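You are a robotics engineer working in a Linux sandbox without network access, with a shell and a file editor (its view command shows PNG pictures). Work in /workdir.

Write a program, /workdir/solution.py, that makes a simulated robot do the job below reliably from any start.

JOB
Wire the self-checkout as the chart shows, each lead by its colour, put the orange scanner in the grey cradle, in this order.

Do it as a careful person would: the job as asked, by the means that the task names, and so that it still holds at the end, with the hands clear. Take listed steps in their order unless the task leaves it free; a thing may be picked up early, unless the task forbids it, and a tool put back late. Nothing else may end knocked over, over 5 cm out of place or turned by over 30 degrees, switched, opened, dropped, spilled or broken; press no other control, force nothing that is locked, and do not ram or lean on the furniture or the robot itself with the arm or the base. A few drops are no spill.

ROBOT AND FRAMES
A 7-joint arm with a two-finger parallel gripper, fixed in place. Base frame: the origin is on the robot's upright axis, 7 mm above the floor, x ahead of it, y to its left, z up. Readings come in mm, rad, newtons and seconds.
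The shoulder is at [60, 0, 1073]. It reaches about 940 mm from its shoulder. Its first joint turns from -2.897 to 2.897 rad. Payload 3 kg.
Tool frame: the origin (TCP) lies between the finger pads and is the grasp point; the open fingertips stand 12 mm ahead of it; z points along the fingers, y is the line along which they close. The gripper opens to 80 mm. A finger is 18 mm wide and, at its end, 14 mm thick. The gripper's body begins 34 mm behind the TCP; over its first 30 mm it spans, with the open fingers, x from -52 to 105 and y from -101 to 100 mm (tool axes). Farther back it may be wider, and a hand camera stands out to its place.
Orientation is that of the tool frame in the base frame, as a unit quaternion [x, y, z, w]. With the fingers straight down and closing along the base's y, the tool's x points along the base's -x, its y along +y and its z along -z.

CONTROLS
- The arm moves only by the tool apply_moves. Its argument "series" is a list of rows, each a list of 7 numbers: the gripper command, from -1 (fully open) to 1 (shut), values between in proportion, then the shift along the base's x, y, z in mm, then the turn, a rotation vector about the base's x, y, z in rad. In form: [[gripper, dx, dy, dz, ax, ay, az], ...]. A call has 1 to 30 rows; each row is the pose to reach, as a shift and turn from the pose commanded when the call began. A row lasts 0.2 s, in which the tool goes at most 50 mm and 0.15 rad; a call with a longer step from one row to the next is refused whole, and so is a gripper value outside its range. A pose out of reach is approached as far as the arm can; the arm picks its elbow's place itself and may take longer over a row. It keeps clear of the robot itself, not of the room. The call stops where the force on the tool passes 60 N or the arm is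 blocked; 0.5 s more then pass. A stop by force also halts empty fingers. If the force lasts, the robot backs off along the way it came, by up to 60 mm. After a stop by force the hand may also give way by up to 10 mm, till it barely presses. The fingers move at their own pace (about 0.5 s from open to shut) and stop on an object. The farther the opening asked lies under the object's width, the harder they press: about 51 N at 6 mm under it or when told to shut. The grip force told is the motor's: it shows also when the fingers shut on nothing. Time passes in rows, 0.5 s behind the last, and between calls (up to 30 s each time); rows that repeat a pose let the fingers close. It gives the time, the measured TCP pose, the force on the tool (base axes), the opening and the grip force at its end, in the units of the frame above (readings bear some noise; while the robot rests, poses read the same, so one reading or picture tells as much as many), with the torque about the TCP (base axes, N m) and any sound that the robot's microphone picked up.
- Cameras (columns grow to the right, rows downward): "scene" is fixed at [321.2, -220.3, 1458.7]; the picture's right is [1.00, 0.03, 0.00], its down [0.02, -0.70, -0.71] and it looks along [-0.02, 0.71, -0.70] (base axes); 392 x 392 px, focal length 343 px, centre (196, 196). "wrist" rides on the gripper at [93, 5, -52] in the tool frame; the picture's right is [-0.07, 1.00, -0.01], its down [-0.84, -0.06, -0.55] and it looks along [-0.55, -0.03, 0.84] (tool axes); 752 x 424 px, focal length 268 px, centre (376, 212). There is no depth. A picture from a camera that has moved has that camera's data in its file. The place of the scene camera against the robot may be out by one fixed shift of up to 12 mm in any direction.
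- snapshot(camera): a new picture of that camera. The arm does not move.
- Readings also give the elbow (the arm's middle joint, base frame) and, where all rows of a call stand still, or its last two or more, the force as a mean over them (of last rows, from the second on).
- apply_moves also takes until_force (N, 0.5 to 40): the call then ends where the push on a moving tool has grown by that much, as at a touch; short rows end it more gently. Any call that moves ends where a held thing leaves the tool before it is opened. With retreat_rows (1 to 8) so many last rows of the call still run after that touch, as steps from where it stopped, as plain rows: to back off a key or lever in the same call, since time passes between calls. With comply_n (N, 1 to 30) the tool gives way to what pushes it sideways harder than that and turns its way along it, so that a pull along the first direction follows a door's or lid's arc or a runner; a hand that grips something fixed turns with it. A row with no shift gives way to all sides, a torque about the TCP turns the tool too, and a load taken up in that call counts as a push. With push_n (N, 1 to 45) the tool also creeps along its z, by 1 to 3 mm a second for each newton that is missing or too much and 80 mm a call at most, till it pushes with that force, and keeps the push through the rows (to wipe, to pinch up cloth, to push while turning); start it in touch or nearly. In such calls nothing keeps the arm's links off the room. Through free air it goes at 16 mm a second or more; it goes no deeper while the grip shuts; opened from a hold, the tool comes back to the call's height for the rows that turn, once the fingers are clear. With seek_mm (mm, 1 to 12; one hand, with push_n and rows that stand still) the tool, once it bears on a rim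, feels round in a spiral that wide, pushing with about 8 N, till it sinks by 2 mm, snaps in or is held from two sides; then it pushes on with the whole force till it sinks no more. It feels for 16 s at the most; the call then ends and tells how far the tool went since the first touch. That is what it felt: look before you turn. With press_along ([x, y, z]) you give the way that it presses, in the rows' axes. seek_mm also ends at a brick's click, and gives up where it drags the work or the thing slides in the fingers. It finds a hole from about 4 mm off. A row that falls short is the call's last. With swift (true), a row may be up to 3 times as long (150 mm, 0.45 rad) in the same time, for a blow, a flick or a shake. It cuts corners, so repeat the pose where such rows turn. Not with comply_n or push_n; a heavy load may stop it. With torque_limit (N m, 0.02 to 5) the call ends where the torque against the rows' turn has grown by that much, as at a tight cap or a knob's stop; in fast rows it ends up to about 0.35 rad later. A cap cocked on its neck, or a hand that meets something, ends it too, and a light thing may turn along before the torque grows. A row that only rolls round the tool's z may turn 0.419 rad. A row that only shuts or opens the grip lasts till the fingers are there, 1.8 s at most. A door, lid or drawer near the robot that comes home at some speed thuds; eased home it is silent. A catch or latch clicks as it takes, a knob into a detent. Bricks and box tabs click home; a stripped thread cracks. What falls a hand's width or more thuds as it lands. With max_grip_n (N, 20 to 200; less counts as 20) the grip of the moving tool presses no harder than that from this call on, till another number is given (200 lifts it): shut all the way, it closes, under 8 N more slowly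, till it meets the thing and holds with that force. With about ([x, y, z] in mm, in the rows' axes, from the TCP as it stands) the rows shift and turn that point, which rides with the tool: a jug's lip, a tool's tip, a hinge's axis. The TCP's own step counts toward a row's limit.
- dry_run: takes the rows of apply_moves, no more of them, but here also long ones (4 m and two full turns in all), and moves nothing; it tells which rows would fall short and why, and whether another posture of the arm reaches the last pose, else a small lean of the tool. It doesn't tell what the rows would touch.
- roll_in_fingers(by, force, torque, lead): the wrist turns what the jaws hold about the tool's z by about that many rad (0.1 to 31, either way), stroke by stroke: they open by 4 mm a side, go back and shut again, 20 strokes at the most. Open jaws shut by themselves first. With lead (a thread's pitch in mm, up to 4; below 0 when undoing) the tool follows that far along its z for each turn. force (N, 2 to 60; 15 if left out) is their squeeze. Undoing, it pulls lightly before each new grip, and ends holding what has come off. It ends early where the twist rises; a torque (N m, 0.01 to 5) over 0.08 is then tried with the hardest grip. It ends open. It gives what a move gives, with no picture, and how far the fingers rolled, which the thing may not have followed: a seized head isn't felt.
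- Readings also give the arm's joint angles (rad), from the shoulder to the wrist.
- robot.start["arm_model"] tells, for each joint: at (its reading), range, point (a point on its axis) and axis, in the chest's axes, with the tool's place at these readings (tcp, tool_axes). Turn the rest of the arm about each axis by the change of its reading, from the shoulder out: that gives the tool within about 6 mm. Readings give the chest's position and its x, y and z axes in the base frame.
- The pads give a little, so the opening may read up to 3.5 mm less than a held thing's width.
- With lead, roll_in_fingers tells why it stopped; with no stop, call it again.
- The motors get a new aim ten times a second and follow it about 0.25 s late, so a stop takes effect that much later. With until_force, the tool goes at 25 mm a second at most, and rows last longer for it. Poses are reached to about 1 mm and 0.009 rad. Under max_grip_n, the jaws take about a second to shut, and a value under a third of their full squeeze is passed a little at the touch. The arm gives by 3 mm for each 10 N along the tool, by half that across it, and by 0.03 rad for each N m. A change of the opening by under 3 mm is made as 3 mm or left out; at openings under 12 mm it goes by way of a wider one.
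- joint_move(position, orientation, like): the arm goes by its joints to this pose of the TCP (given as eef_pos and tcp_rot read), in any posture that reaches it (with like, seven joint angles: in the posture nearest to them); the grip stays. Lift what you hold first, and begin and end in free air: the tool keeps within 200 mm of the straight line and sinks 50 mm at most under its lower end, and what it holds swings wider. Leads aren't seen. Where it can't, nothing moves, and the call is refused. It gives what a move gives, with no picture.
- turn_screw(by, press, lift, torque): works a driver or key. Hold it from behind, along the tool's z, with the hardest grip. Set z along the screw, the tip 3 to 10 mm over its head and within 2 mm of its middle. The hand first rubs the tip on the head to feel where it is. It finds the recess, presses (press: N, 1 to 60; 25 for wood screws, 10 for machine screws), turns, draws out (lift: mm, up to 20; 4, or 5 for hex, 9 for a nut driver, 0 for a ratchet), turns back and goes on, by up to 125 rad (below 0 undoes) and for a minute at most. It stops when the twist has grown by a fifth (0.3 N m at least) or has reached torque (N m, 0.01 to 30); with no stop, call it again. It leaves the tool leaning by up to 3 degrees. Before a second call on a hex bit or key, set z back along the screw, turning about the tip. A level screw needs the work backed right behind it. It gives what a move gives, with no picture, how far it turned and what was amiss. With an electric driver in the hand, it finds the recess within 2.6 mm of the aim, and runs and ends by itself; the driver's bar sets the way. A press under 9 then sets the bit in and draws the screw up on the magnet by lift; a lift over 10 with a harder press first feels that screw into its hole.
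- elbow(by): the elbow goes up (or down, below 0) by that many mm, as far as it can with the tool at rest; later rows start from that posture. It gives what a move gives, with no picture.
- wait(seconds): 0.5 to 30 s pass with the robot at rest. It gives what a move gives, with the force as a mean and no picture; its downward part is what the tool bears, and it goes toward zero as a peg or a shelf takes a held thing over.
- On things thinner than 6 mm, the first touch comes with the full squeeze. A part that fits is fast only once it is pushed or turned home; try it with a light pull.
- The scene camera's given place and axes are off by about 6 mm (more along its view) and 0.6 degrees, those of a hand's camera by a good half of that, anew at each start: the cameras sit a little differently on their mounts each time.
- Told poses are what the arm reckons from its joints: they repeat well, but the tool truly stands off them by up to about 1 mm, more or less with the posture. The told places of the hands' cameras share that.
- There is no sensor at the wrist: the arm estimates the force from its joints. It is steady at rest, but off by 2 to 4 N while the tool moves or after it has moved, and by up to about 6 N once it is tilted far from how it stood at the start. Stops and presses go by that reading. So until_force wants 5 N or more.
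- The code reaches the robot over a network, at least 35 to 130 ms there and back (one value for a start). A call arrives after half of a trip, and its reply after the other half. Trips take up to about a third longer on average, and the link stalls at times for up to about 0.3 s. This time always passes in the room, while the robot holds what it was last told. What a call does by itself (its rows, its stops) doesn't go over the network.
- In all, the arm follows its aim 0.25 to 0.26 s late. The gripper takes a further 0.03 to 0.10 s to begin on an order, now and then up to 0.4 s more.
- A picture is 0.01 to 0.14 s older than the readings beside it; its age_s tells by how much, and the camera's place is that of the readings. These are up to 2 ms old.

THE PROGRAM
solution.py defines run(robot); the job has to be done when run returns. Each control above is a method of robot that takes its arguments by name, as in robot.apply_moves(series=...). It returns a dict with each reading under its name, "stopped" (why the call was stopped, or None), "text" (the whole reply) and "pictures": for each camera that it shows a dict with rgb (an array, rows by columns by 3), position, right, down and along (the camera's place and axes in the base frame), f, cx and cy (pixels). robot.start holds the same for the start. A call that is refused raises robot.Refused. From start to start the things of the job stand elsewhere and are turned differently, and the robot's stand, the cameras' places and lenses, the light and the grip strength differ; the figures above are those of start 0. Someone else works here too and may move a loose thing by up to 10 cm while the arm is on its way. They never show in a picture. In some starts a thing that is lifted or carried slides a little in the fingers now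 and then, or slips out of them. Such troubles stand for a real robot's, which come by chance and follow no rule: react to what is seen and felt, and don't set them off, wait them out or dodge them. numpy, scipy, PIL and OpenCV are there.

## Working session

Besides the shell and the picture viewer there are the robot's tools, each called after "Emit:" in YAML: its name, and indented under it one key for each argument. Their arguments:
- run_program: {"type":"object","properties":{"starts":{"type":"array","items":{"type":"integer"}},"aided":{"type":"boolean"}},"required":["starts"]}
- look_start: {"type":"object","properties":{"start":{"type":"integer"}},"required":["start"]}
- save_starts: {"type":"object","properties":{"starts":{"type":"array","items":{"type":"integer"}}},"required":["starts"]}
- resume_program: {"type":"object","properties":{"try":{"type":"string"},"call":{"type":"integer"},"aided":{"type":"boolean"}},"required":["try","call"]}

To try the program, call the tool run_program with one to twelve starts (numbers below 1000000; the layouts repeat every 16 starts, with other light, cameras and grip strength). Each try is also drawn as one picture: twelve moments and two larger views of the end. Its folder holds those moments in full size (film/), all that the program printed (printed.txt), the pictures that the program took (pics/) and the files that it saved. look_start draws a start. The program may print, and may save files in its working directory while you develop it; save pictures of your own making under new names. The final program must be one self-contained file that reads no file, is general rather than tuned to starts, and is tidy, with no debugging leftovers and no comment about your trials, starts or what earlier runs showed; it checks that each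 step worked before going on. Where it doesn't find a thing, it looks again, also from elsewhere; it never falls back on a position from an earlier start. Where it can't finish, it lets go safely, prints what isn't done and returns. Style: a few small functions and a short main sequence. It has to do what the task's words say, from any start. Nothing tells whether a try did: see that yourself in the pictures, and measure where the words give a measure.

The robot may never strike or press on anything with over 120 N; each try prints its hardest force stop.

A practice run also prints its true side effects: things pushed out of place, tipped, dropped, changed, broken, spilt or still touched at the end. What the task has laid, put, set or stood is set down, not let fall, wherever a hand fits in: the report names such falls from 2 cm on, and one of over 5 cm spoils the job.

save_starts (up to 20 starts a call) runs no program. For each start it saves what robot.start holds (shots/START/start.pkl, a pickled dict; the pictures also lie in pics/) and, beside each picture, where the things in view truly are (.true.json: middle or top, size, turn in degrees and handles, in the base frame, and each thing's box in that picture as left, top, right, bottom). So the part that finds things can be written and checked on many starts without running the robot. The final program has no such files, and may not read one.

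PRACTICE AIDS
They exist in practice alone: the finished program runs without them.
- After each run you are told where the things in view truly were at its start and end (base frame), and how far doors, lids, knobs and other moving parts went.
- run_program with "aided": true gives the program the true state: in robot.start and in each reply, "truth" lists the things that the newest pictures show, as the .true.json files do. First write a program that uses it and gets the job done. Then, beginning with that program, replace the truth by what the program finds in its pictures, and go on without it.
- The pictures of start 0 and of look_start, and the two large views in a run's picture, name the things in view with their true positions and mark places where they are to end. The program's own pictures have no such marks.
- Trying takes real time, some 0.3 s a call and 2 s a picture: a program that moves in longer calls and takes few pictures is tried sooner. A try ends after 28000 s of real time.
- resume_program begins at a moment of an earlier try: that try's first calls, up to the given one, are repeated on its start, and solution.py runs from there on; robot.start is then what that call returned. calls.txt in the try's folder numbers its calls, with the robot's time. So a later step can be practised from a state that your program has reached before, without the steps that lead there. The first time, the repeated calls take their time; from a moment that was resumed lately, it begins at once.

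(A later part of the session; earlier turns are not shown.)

Emit:
run_program:
  starts: [160,161,163,164,165,166,167,171,172,173,174]
  aided: true

```text
start 160: the program ran to its end; ended at 869 s after 422 calls; force stops 0; side effects: none; picture: runs/102_start160/film.png
truly, at the start (base frame, mm): red lead middle [427.0, 96.0, 733.0]; red plug middle [332.0, 230.0, 739.0], turned 33.0 degrees; red plug middle [414.0, 239.0, 739.0], turned 14.0 degrees; yellow lead middle [85.0, 654.0, 736.0]; yellow plug middle [195.0, 591.0, 739.0], turned -146.0 degrees; yellow plug middle [243.0, 604.0, 739.0], turned -112.0 degrees; green lead middle [200.0, 607.0, 737.0]; green plug middle [287.0, 484.0, 739.0], turned -132.0 degrees; green plug middle [324.0, 525.0, 739.0], turned -132.0 degrees; blue lead middle [592.0, 295.0, 736.0]; blue plug middle [450.0, 341.0, 740.0], turned 79.0 degrees; blue plug middle [471.0, 387.0, 740.0], turned 84.0 degrees; orange scanner middle [365.0, 386.0, 746.0], turned -47.0 degrees; grey cradle top [360.0, 698.0, 779.0], turned -47.0 degrees
truly, at the end (base frame, mm): red lead middle [192.0, 561.0, 744.0]; red plug middle [201.0, 748.0, 763.0], turned -46.0 degrees; red plug middle [383.0, 555.0, 764.0], turned -47.0 degrees; yellow lead middle [257.0, 492.0, 745.0]; yellow plug middle [301.0, 642.0, 763.0], turned -46.0 degrees; yellow plug middle [410.0, 526.0, 763.0], turned -47.0 degrees; green lead middle [495.0, 372.0, 748.0]; green plug middle [465.0, 467.0, 764.0], turned -47.0 degrees; green plug middle [574.0, 349.0, 764.0], turned -46.0 degrees; blue lead middle [586.0, 277.0, 743.0]; blue plug middle [675.0, 246.0, 763.0], turned -47.0 degrees; blue plug middle [494.0, 439.0, 763.0],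 turned -46.0 degrees; orange scanner middle [360.0, 699.0, 792.0], turned 134.0 degrees; grey cradle top [360.0, 698.0, 779.0], turned -47.0 degrees
RESULT 8 True

start 161: the program ran to its end; ended at 778 s after 381 calls; force stops 0; side effects: none; picture: runs/102_start161/film.png
truly, at the start (base frame, mm): red lead middle [572.0, 84.0, 743.0]; red plug middle [457.0, 189.0, 745.0], turned 30.0 degrees; red plug middle [505.0, 216.0, 745.0], turned 31.0 degrees; yellow lead middle [232.0, 485.0, 744.0]; yellow plug middle [376.0, 409.0, 745.0], turned -94.0 degrees; yellow plug middle [379.0, 492.0, 745.0], turned -103.0 degrees; green lead middle [165.0, 466.0, 745.0]; green plug middle [208.0, 306.0, 745.0], turned -164.0 degrees; green plug middle [216.0, 356.0, 747.0], turned 171.0 degrees; blue lead middle [502.0, 152.0, 742.0]; blue plug middle [358.0, 210.0, 746.0], turned 58.0 degrees; blue plug middle [387.0, 256.0, 746.0], turned 58.0 degrees; orange scanner middle [542.0, 300.0, 752.0], turned 29.0 degrees; grey cradle top [415.0, 578.0, 785.0], turned -44.0 degrees
truly, at the end (base frame, mm): red lead middle [309.0, 467.0, 755.0]; red plug middle [445.0, 436.0, 769.0], turned -44.0 degrees; red plug middle [254.0, 620.0, 769.0], turned -44.0 degrees; yellow lead middle [323.0, 369.0, 752.0]; yellow plug middle [474.0, 409.0, 769.0], turned 136.0 degrees; yellow plug middle [359.0, 520.0, 769.0], turned 136.0 degrees; green lead middle [501.0, 189.0, 750.0]; green plug middle [647.0, 242.0, 769.0], turned -44.0 degrees; green plug middle [532.0, 353.0, 769.0], turned -44.0 degrees; blue lead middle [659.0, 166.0, 751.0]; blue plug middle [753.0, 144.0, 769.0], turned -44.0 degrees; blue plug middle [562.0, 327.0, 769.0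], turned -43.0 degrees; orange scanner middle [416.0, 579.0, 798.0], turned 135.0 degrees; grey cradle top [415.0, 578.0, 785.0], turned -44.0 degrees
RESULT 8 True

start 163: the program ran to its end; ended at 737 s after 364 calls; force stops 0; side effects: none; picture: runs/102_start163/film.png
truly, at the start (base frame, mm): red lead middle [570.0, 144.0, 746.0]; red plug middle [454.0, 214.0, 748.0], turned 55.0 degrees; red plug middle [471.0, 278.0, 748.0], turned 32.0 degrees; yellow lead middle [396.0, 635.0, 744.0]; yellow plug middle [371.0, 493.0, 748.0], turned 148.0 degrees; yellow plug middle [464.0, 496.0, 748.0], turned -173.0 degrees; green lead middle [226.0, 479.0, 744.0]; green plug middle [322.0, 368.0, 748.0], turned -114.0 degrees; green plug middle [357.0, 404.0, 748.0], turned -118.0 degrees; blue lead middle [665.0, 154.0, 746.0]; blue plug middle [583.0, 267.0, 749.0], turned -28.0 degrees; blue plug middle [640.0, 306.0, 749.0], turned 45.0 degrees; orange scanner middle [511.0, 362.0, 755.0], turned 128.0 degrees; grey cradle top [533.0, 649.0, 788.0], turned -51.0 degrees
truly, at the end (base frame, mm): red lead middle [353.0, 529.0, 755.0]; red plug middle [379.0, 712.0, 772.0], turned -50.0 degrees; red plug middle [544.0, 505.0, 772.0], turned -52.0 degrees; yellow lead middle [410.0, 459.0, 753.0]; yellow plug middle [470.0, 598.0, 771.0], turned -51.0 degrees; yellow plug middle [569.0, 473.0, 771.0], turned -52.0 degrees; green lead middle [608.0, 325.0, 752.0]; green plug middle [620.0, 411.0, 772.0], turned -51.0 degrees; green plug middle [720.0, 286.0, 772.0], turned -51.0 degrees; blue lead middle [720.0, 200.0, 763.0]; blue plug middle [646.0, 380.0, 772.0], turned -49.0 degrees; blue plug middle [811.0, 173.0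, 772.0], turned -51.0 degrees; orange scanner middle [535.0, 648.0, 801.0], turned 129.0 degrees; grey cradle top [533.0, 649.0, 788.0], turned -51.0 degrees
RESULT 8 True

start 164: the program ran to its end; ended at 817 s after 426 calls; force stops 0; side effects: none; picture: runs/102_start164/film.png
truly, at the start (base frame, mm): red lead middle [538.0, 67.0, 742.0]; red plug middle [410.0, 158.0, 746.0], turned 64.0 degrees; red plug middle [485.0, 210.0, 746.0], turned 30.0 degrees; yellow lead middle [236.0, 594.0, 742.0]; yellow plug middle [330.0, 465.0, 746.0], turned -127.0 degrees; yellow plug middle [342.0, 503.0, 746.0], turned -158.0 degrees; green lead middle [90.0, 556.0, 742.0]; green plug middle [167.0, 416.0, 746.0], turned -146.0 degrees; green plug middle [223.0, 491.0, 746.0], turned -108.0 degrees; blue lead middle [725.0, 203.0, 763.0]; blue plug middle [559.0, 221.0, 747.0], turned 75.0 degrees; blue plug middle [625.0, 234.0, 747.0], turned 132.0 degrees; orange scanner middle [358.0, 396.0, 753.0], turned 111.0 degrees; grey cradle top [419.0, 657.0, 786.0], turned -50.0 degrees
truly, at the end (base frame, mm): red lead middle [298.0, 562.0, 756.0]; red plug middle [434.0, 513.0, 770.0], turned -50.0 degrees; red plug middle [263.0, 716.0, 770.0], turned -50.0 degrees; yellow lead middle [292.0, 454.0, 751.0]; yellow plug middle [459.0, 482.0, 770.0], turned -51.0 degrees; yellow plug middle [357.0, 604.0, 769.0], turned -49.0 degrees; green lead middle [432.0, 311.0, 751.0]; green plug middle [613.0, 298.0, 770.0], turned -50.0 degrees; green plug middle [511.0, 421.0, 770.0], turned -50.0 degrees; blue lead middle [523.0, 280.0, 766.0]; blue plug middle [537.0, 391.0, 769.0], turned 129.0 degrees; blue plug middle [707.0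, 188.0, 770.0], turned -52.0 degrees; orange scanner middle [417.0, 655.0, 799.0], turned 129.0 degrees; grey cradle top [419.0, 657.0, 786.0], turned -50.0 degrees; wiring chart middle [731.0, 585.0, 881.0], turned -53.0 degrees
RESULT 8 True

start 165: the program ran to its end; ended at 884 s after 442 calls; force stops 0; side effects: none; picture: runs/102_start165/film.png
truly, at the start (base frame, mm): red lead middle [569.0, 180.0, 742.0]; red plug middle [468.0, 290.0, 745.0], turned 24.0 degrees; red plug middle [495.0, 313.0, 745.0], turned 42.0 degrees; yellow lead middle [254.0, 651.0, 742.0]; yellow plug middle [347.0, 516.0, 745.0], turned -133.0 degrees; yellow plug middle [384.0, 586.0, 745.0], turned -126.0 degrees; green lead middle [223.0, 576.0, 742.0]; green plug middle [258.0, 425.0, 745.0], turned -175.0 degrees; green plug middle [319.0, 463.0, 745.0], turned -159.0 degrees; blue lead middle [611.0, 315.0, 742.0]; blue plug middle [488.0, 430.0, 746.0], turned 42.0 degrees; blue plug middle [539.0, 431.0, 746.0], turned 44.0 degrees; orange scanner middle [402.0, 344.0, 752.0], turned 148.0 degrees; grey cradle top [470.0, 699.0, 785.0], turned -45.0 degrees
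truly, at the end (base frame, mm): red lead middle [343.0, 588.0, 751.0]; red plug middle [496.0, 556.0, 770.0], turned -45.0 degrees; red plug middle [310.0, 745.0, 769.0], turned -46.0 degrees; yellow lead middle [371.0, 493.0, 751.0]; yellow plug middle [412.0, 642.0, 769.0], turned -44.0 degrees; yellow plug middle [524.0, 528.0, 769.0], turned -46.0 degrees; green lead middle [590.0, 378.0, 749.0]; green plug middle [580.0, 471.0, 770.0], turned -45.0 degrees; green plug middle [693.0, 357.0, 769.0], turned -45.0 degrees; blue lead middle [704.0, 280.0, 751.0]; blue plug middle [796.0, 255.0, 770.0], turned -45.0 degrees; blue plug middle [610.0, 443.0, 769.0], turned -44.0 degrees; orange scanner middle [470.0, 699.0, 798.0], turned -46.0 degrees; grey cradle top [470.0, 699.0, 785.0], turned -45.0 degrees
RESULT 8 True

start 166: the program ran to its end; ended at 925 s after 436 calls; force stops 0; side effects: none; picture: runs/102_start166/film.png
truly, at the start (base frame, mm): red lead middle [456.0, -209.0, 750.0]; red plug middle [443.0, -57.0, 752.0], turned -5.0 degrees; red plug middle [498.0, -62.0, 752.0], turned -5.0 degrees; yellow lead middle [465.0, 294.0, 749.0]; yellow plug middle [505.0, 134.0, 752.0], turned -135.0 degrees; yellow plug middle [556.0, 191.0, 752.0], turned -170.0 degrees; green lead middle [415.0, 142.0, 749.0]; green plug middle [419.0, -21.0, 752.0], turned 171.0 degrees; green plug middle [400.0, 13.0, 752.0], turned 170.0 degrees; blue lead middle [474.0, -290.0, 751.0]; blue plug middle [545.0, -176.0, 755.0], turned -18.0 degrees; blue plug middle [571.0, -163.0, 753.0], turned -27.0 degrees; orange scanner middle [585.0, -30.0, 759.0], turned -163.0 degrees; grey cradle top [691.0, 207.0, 792.0], turned -91.0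 degrees
truly, at the end (base frame, mm): red lead middle [498.0, 233.0, 770.0]; red plug middle [611.0, 353.0, 776.0], turned -90.0 degrees; red plug middle [608.0, 88.0, 776.0], turned 89.0 degrees; yellow lead middle [465.0, 147.0, 756.0]; yellow plug middle [608.0, 48.0, 776.0], turned -91.0 degrees; yellow plug middle [610.0, 208.0, 776.0], turned -91.0 degrees; green lead middle [461.0, -105.0, 756.0]; green plug middle [605.0, -192.0, 776.0], turned -91.0 degrees; green plug middle [607.0, -32.0, 776.0], turned -91.0 degrees; blue lead middle [520.0, -163.0, 766.0]; blue plug middle [608.0, -73.0, 775.0], turned -90.0 degrees; blue plug middle [605.0, -337.0, 776.0], turned 88.0 degrees; orange scanner middle [691.0, 207.0, 805.0], turned -91.0 degrees; grey cradle top [691.0, 207.0, 792.0], turned -91.0 degrees
RESULT 8 True

start 167: the program ran to its end; ended at 960 s after 442 calls; force stops 0; side effects: none; picture: runs/102_start167/film.png
truly, at the start (base frame, mm): red lead middle [531.0, 265.0, 736.0]; red plug middle [379.0, 273.0, 739.0], turned 77.0 degrees; red plug middle [391.0, 326.0, 739.0], turned 77.0 degrees; yellow lead middle [321.0, 468.0, 736.0]; yellow plug middle [437.0, 404.0, 739.0], turned -105.0 degrees; yellow plug middle [477.0, 419.0, 739.0], turned -110.0 degrees; green lead middle [161.0, 600.0, 736.0]; green plug middle [281.0, 482.0, 739.0], turned -158.0 degrees; green plug middle [283.0, 581.0, 739.0], turned -138.0 degrees; blue lead middle [613.0, 246.0, 737.0]; blue plug middle [478.0, 368.0, 740.0], turned 46.0 degrees; blue plug middle [603.0, 380.0, 740.0], turned 37.0 degrees; orange scanner middle [326.0, 627.0, 746.0], turned 30.0 degrees; grey cradle top [406.0, 705.0, 779.0], turned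 -46.0 degrees
truly, at the end (base frame, mm): red lead middle [293.0, 599.0, 751.0]; red plug middle [430.0, 562.0, 763.0], turned -46.0 degrees; red plug middle [246.0, 754.0, 763.0], turned -46.0 degrees; yellow lead middle [305.0, 508.0, 744.0]; yellow plug middle [347.0, 649.0, 763.0], turned -46.0 degrees; yellow plug middle [457.0, 534.0, 763.0], turned -47.0 degrees; green lead middle [518.0, 389.0, 742.0]; green plug middle [513.0, 476.0, 762.0], turned -46.0 degrees; green plug middle [624.0, 360.0, 763.0], turned -46.0 degrees; blue lead middle [643.0, 287.0, 746.0]; blue plug middle [725.0, 257.0, 763.0], turned -46.0 degrees; blue plug middle [542.0, 448.0, 763.0], turned -46.0 degrees; orange scanner middle [407.0, 705.0, 792.0], turned 133.0 degrees; grey cradle top [406.0, 705.0, 779.0], turned -46.0 degrees
RESULT 8 True

start 171: the program ran to its end; ended at 828 s after 390 calls; force stops 0; side effects: none; picture: runs/102_start171/film.png
truly, at the start (base frame, mm): red lead middle [366.0, 126.0, 751.0]; red plug middle [301.0, 275.0, 756.0], turned -13.0 degrees; red plug middle [372.0, 259.0, 756.0], turned 39.0 degrees; yellow lead middle [124.0, 557.0, 752.0]; yellow plug middle [195.0, 465.0, 756.0], turned -80.0 degrees; yellow plug middle [282.0, 505.0, 756.0], turned -84.0 degrees; green lead middle [31.0, 534.0, 752.0]; green plug middle [35.0, 404.0, 756.0], turned -141.0 degrees; green plug middle [171.0, 415.0, 756.0], turned -133.0 degrees; blue lead middle [451.0, 355.0, 752.0]; blue plug middle [316.0, 427.0, 757.0], turned 82.0 degrees; blue plug middle [351.0, 443.0, 757.0], turned 87.0 degrees; orange scanner middle [217.0, 330.0, 763.0], turned -62.0 degrees; grey cradle top [252.0, 684.0, 796.0], turned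 -42.0 degrees
truly, at the end (base frame, mm): red lead middle [96.0, 533.0, 760.0]; red plug middle [89.0, 720.0, 780.0], turned -42.0 degrees; red plug middle [286.0, 543.0, 780.0], turned -42.0 degrees; yellow lead middle [131.0, 527.0, 761.0]; yellow plug middle [316.0, 516.0, 780.0], turned -42.0 degrees; yellow plug middle [197.0, 622.0, 780.0], turned -41.0 degrees; green lead middle [405.0, 367.0, 762.0]; green plug middle [375.0, 463.0, 780.0], turned -42.0 degrees; green plug middle [494.0, 356.0, 780.0], turned -42.0 degrees; blue lead middle [431.0, 262.0, 761.0]; blue plug middle [603.0, 260.0, 780.0], turned -43.0 degrees; blue plug middle [407.0, 437.0, 780.0], turned -41.0 degrees; orange scanner middle [254.0, 684.0, 809.0], turned -42.0 degrees; grey cradle top [252.0, 684.0, 796.0], turned -42.0 degrees
RESULT 8 True

start 172: the program ran to its end; ended at 1103 s after 535 calls; force stops 0; side effects: none; picture: runs/102_start172/film.png
truly, at the start (base frame, mm): red lead middle [555.0, 191.0, 740.0]; red plug middle [434.0, 230.0, 743.0], turned 51.0 degrees; red plug middle [420.0, 298.0, 743.0], turned 56.0 degrees; yellow lead middle [245.0, 682.0, 740.0]; yellow plug middle [275.0, 527.0, 743.0], turned -139.0 degrees; yellow plug middle [366.0, 586.0, 743.0], turned -173.0 degrees; green lead middle [98.0, 559.0, 740.0]; green plug middle [195.0, 426.0, 743.0], turned -144.0 degrees; green plug middle [231.0, 510.0, 743.0], turned -151.0 degrees; blue lead middle [629.0, 271.0, 740.0]; blue plug middle [521.0, 365.0, 744.0], turned 14.0 degrees; blue plug middle [571.0, 428.0, 744.0], turned 32.0 degrees; orange scanner middle [335.0, 384.0, 750.0], turned 85.0 degrees; grey cradle top [370.0, 732.0, 783.0], turned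 -43.0 degrees
truly, at the end (base frame, mm): red lead middle [263.0, 618.0, 753.0]; red plug middle [401.0, 591.0, 767.0], turned -43.0 degrees; red plug middle [209.0, 773.0, 767.0], turned -44.0 degrees; yellow lead middle [277.0, 509.0, 747.0]; yellow plug middle [430.0, 563.0, 767.0], turned -43.0 degrees; yellow plug middle [314.0, 673.0, 766.0], turned -43.0 degrees; green lead middle [461.0, 336.0, 749.0]; green plug middle [605.0, 398.0, 767.0], turned -43.0 degrees; green plug middle [488.0, 508.0, 767.0], turned -43.0 degrees; blue lead middle [519.0, 293.0, 753.0]; blue plug middle [711.0, 300.0, 767.0], turned 136.0 degrees; blue plug middle [519.0, 482.0, 767.0], turned 137.0 degrees; orange scanner middle [373.0, 732.0, 796.0], turned 136.0 degrees; grey cradle top [370.0, 732.0, 783.0], turned -43.0 degrees
RESULT 8 True

start 173: the program ran to its end; ended at 784 s after 381 calls; force stops 0; side effects: none; picture: runs/102_start173/film.png
truly, at the start (base frame, mm): red lead middle [494.0, 312.0, 741.0]; red plug middle [346.0, 346.0, 744.0], turned 67.0 degrees; red plug middle [367.0, 396.0, 744.0], turned 67.0 degrees; yellow lead middle [159.0, 689.0, 740.0]; yellow plug middle [284.0, 596.0, 744.0], turned -134.0 degrees; yellow plug middle [290.0, 634.0, 744.0], turned -130.0 degrees; green lead middle [149.0, 582.0, 740.0]; green plug middle [261.0, 450.0, 744.0], turned -102.0 degrees; green plug middle [240.0, 540.0, 744.0], turned -143.0 degrees; blue lead middle [567.0, 315.0, 743.0]; blue plug middle [484.0, 388.0, 745.0], turned 11.0 degrees; blue plug middle [495.0, 471.0, 745.0], turned 2.0 degrees; orange scanner middle [426.0, 493.0, 751.0], turned 112.0 degrees; grey cradle top [428.0, 752.0, 784.0],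 turned -49.0 degrees
truly, at the end (base frame, mm): red lead middle [293.0, 640.0, 765.0]; red plug middle [445.0, 608.0, 768.0], turned 131.0 degrees; red plug middle [271.0, 808.0, 768.0], turned -50.0 degrees; yellow lead middle [315.0, 552.0, 750.0]; yellow plug middle [366.0, 698.0, 768.0], turned -49.0 degrees; yellow plug middle [471.0, 578.0, 768.0], turned -50.0 degrees; green lead middle [460.0, 379.0, 749.0]; green plug middle [628.0, 396.0, 768.0], turned -49.0 degrees; green plug middle [524.0, 517.0, 768.0], turned -49.0 degrees; blue lead middle [537.0, 294.0, 753.0]; blue plug middle [725.0, 288.0, 768.0], turned 131.0 degrees; blue plug middle [551.0, 488.0, 768.0], turned 131.0 degrees; orange scanner middle [430.0, 751.0, 797.0], turned 131.0 degrees; grey cradle top [428.0, 752.0, 784.0], turned -49.0 degrees; wiring chart middle [644.0, 778.0, 867.0], turned -52.0 degrees
RESULT 8 True

start 174: the program ran to its end; ended at 878 s after 412 calls; force stops 0; side effects: none; picture: runs/102_start174/film.png
truly, at the start (base frame, mm): red lead middle [525.0, -43.0, 749.0]; red plug middle [453.0, 53.0, 752.0], turned -19.0 degrees; red plug middle [484.0, 122.0, 752.0], turned 15.0 degrees; yellow lead middle [261.0, 537.0, 749.0]; yellow plug middle [327.0, 454.0, 752.0], turned -110.0 degrees; yellow plug middle [407.0, 427.0, 752.0], turned -137.0 degrees; green lead middle [177.0, 393.0, 749.0]; green plug middle [250.0, 224.0, 752.0], turned -145.0 degrees; green plug middle [221.0, 325.0, 752.0], turned 156.0 degrees; blue lead middle [709.0, 85.0, 749.0]; blue plug middle [608.0, 169.0, 753.0], turned 24.0 degrees; blue plug middle [606.0, 214.0, 753.0], turned 35.0 degrees; orange scanner middle [408.0, 263.0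, 759.0], turned -17.0 degrees; grey cradle top [407.0, 548.0, 792.0], turned -46.0 degrees
truly, at the end (base frame, mm): red lead middle [288.0, 418.0, 760.0]; red plug middle [433.0, 405.0, 776.0], turned -46.0 degrees; red plug middle [247.0, 595.0, 776.0], turned -46.0 degrees; yellow lead middle [297.0, 335.0, 757.0]; yellow plug middle [461.0, 376.0, 776.0], turned -46.0 degrees; yellow plug middle [349.0, 491.0, 776.0], turned -46.0 degrees; green lead middle [478.0, 152.0, 757.0]; green plug middle [628.0, 204.0, 777.0], turned -46.0 degrees; green plug middle [517.0, 319.0, 776.0], turned -46.0 degrees; blue lead middle [539.0, 102.0, 758.0]; blue plug middle [546.0, 291.0, 776.0], turned -45.0 degrees; blue plug middle [731.0, 102.0, 776.0], turned -46.0 degrees; orange scanner middle [409.0, 547.0, 805.0], turned 134.0 degrees; grey cradle top [407.0, 548.0, 792.0], turned -46.0 degrees
RESULT 8 True
```

```bash
cd /workdir && ./st runs/102*; for r in runs/102*; do echo -n "${r#*start}: "; grep "~END" $r/log.txt | sed -E 's/.*true-off \[([^,]*),.*dyaw (\S+).*/\1(\2)/' | tr '\n' ' '; echo; done
```

```text
160: oW0 !(orange thing) oDg N Dy y+ y+ rL + r+ N Db b+ b+ gL + g+ o=8 True
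161: S oDg Dy y+ y+ rL + r+ b+ b+ gsh gL + g+ o=8 True
163: oDg U y+ N y+ rL + r+ N b+ b+ gL + g+ o=8 True
164: oDg N Dy y!(the reader) y+ y+ rL + r+ b+ b+ gL + g+ o!(tool got) o=8 True
165: oDg N Dy y+ y+ Dr rL + r+ N Db Db b+ b+ gL + g+ o=8 True
166: S oDg N Dy y+ y+ Dr rL + r+ Db U bL + b+ gL + g+ o=8 True
167: S oDg Dg U y+ y+ rL + r+ Db N Db b<#270 thud> + F Db b+ Dg gL + g+ o=8 True
171: o!(measured one) Dg Dy y+ Dy y+ rL + r+ Db b+ b+ gL + g+ o=8 True
172: oDg Dy y+ y+ rL + r+ Db Db bW14 !(blue thing) Db bL - R- fast:False !(the fingers) b+ b+ gL + gW12 !(green thing) Dg g+ o=8 True
173: oDg Dg Dy y+ y+ rL + r+ b+ b+ Dg gL + g+ o=8 True
174: oDg N Dy N y+ y+ rL + r+ b+ Db b+ gsh gL + g+ o=8 True
160: 0.7(1) 0.7(1) 1.0(-0) 0.8(-0) 0.4(-0) 0.3(1) -1.1(1) -0.1(-0) 0.7(-179) 
161: 0.0(-0) -0.4(180) -0.4(-0) -0.8(180) 0.0(-0) -0.1(1) -0.4(-0) 0.4(-0) 0.6(179) 
163: -1.7(2) -0.9(1) -1.3(-0) -1.6(-0) -0.1(1) -1.0(3) 0.4(1) -1.1(1) -0.9(-179) 
164: 0.2(0) 0.1(1) 1.1(0) 0.3(-1) 0.9(0) 2.6(179) 0.1(0) -0.5(-2) -3.1(179) 
165: 0.0(-1) 0.6(1) -0.1(0) 0.2(-1) -0.1(0) -0.4(1) 0.1(0) -1.3(0) -0.1(-1) 
166: -0.6(1) -0.4(-0) -2.0(180) -0.6(-0) -0.7(-0) -1.1(1) -1.0(-0) 2.1(179) -1.4(-0) 
167: -1.1(0) -0.3(0) 0.0(0) 0.0(-1) 0.3(0) -0.1(0) -0.2(0) -0.2(0) -0.2(179) 
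171: -0.6(-0) -1.3(1) -0.3(-0) -0.4(-0) -0.5(-0) -0.4(1) -0.5(-0) -1.0(-1) 0.9(-0) 
172: 0.2(-1) -0.6(0) -0.0(0) -0.5(0) -0.6(0) 2.8(-180) -0.4(0) 2.4(179) 0.8(179) 
173: 0.2(-1) -0.7(0) -0.4(-180) 0.6(-1) 1.1(0) 3.7(-180) 0.8(0) 4.1(-180) 0.4(-180) 
174: 0.4(-0) 0.1(-0) 0.2(-0) -0.1(-0) 0.3(-0) -0.5(1) -0.6(-0) -0.5(-0) 0.2(180) 
```

```bash
cd /workdir && ls && cat fin && ./fin && wc solution.py && grep -n "DEV\|resume\|open(" solution.py | head; awk 'length>110' solution.py | wc -l; python3 -m pyflakes solution.py 2>&1 | head
```

```text
chk.pkl
data.py
dev.py
e1.py
e2.py
e3.py
e4.py
ed.py
fin
kept.py
kin.py
lg
lib.py
ll
mk
mos.py
off.py
ov.py
pf.py
pics
pv.py
rl
rs
runs
seg
shots
sm
solution.py
src
src_v1
src_v2
src_v3
src_v4
src_v5
src_v6
src_v7
st
start0
t1.py
t10.py
t11.py
t12.py
t13.py
t14.py
t15.py
t16.py
t17.py
t18.py
t19.py
t2.py
t20.py
t21.py
t22.py
t23.py
t24.py
t3.py
t30.py
t31.py
t32.py
t4.py
t5.py
t6.py
t7.py
t8.py
t9.py
tv.py
v
x5.py
#!/bin/bash
cd /workdir; cat src/a_base.py src/b_arm.py src/c_survey.py src/d_see.py src/e_bench.py src/f_plan.py src/g_act.py | grep -v "# DEV$" > solution.py
python3 - <<'PY'
import ast,re,builtins,collections
s=open('/workdir/solution.py').read(); t=ast.parse(s)
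words=collections.Counter(re.findall(r'\w+',s))
defs=set()
for n in ast.walk(t):
    if isinstance(n,(ast.FunctionDef,ast.ClassDef)): defs.add(n.name)
    elif isinstance(n,ast.Name) and isinstance(n.ctx,ast.Store): defs.add(n.id)
    elif isinstance(n,ast.alias): defs.add(n.asname or n.name)
    elif isinstance(n,ast.arg): defs.add(n.arg)
    elif isinstance(n,ast.ExceptHandler) and n.name: defs.add(n.name)
print('once',[d for d in defs if words[d]==1])
print('undefined',{n.id for n in ast.walk(t) if isinstance(n,ast.Name) and n.id not in defs and not hasattr(builtins,n.id)})
for f in ast.walk(t):
    if isinstance(f,ast.FunctionDef):
        st={n.id for n in ast.walk(f) if isinstance(n,ast.Name) and isinstance(n.ctx,ast.Store)}|{a.arg for a in f.args.args}
        ld={n.id for n in ast.walk(f) if isinstance(n,ast.Name) and isinstance(n.ctx,ast.Load)}
        if st-ld-{'_','self'}: print('unused',f.name,st-ld)
print(len(s.splitlines()),'lines')
for i,l in enumerate(s.splitlines()):
    if len(l)>120: print(i+1,len(l),l)
PY
once ['__call__', '__matmul__', '_colour']
undefined set()
unused pulls_aside {'_colour'}
1479 lines
 1479  9106 71902 solution.py
67
python3.13: No module named pyflakes
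```

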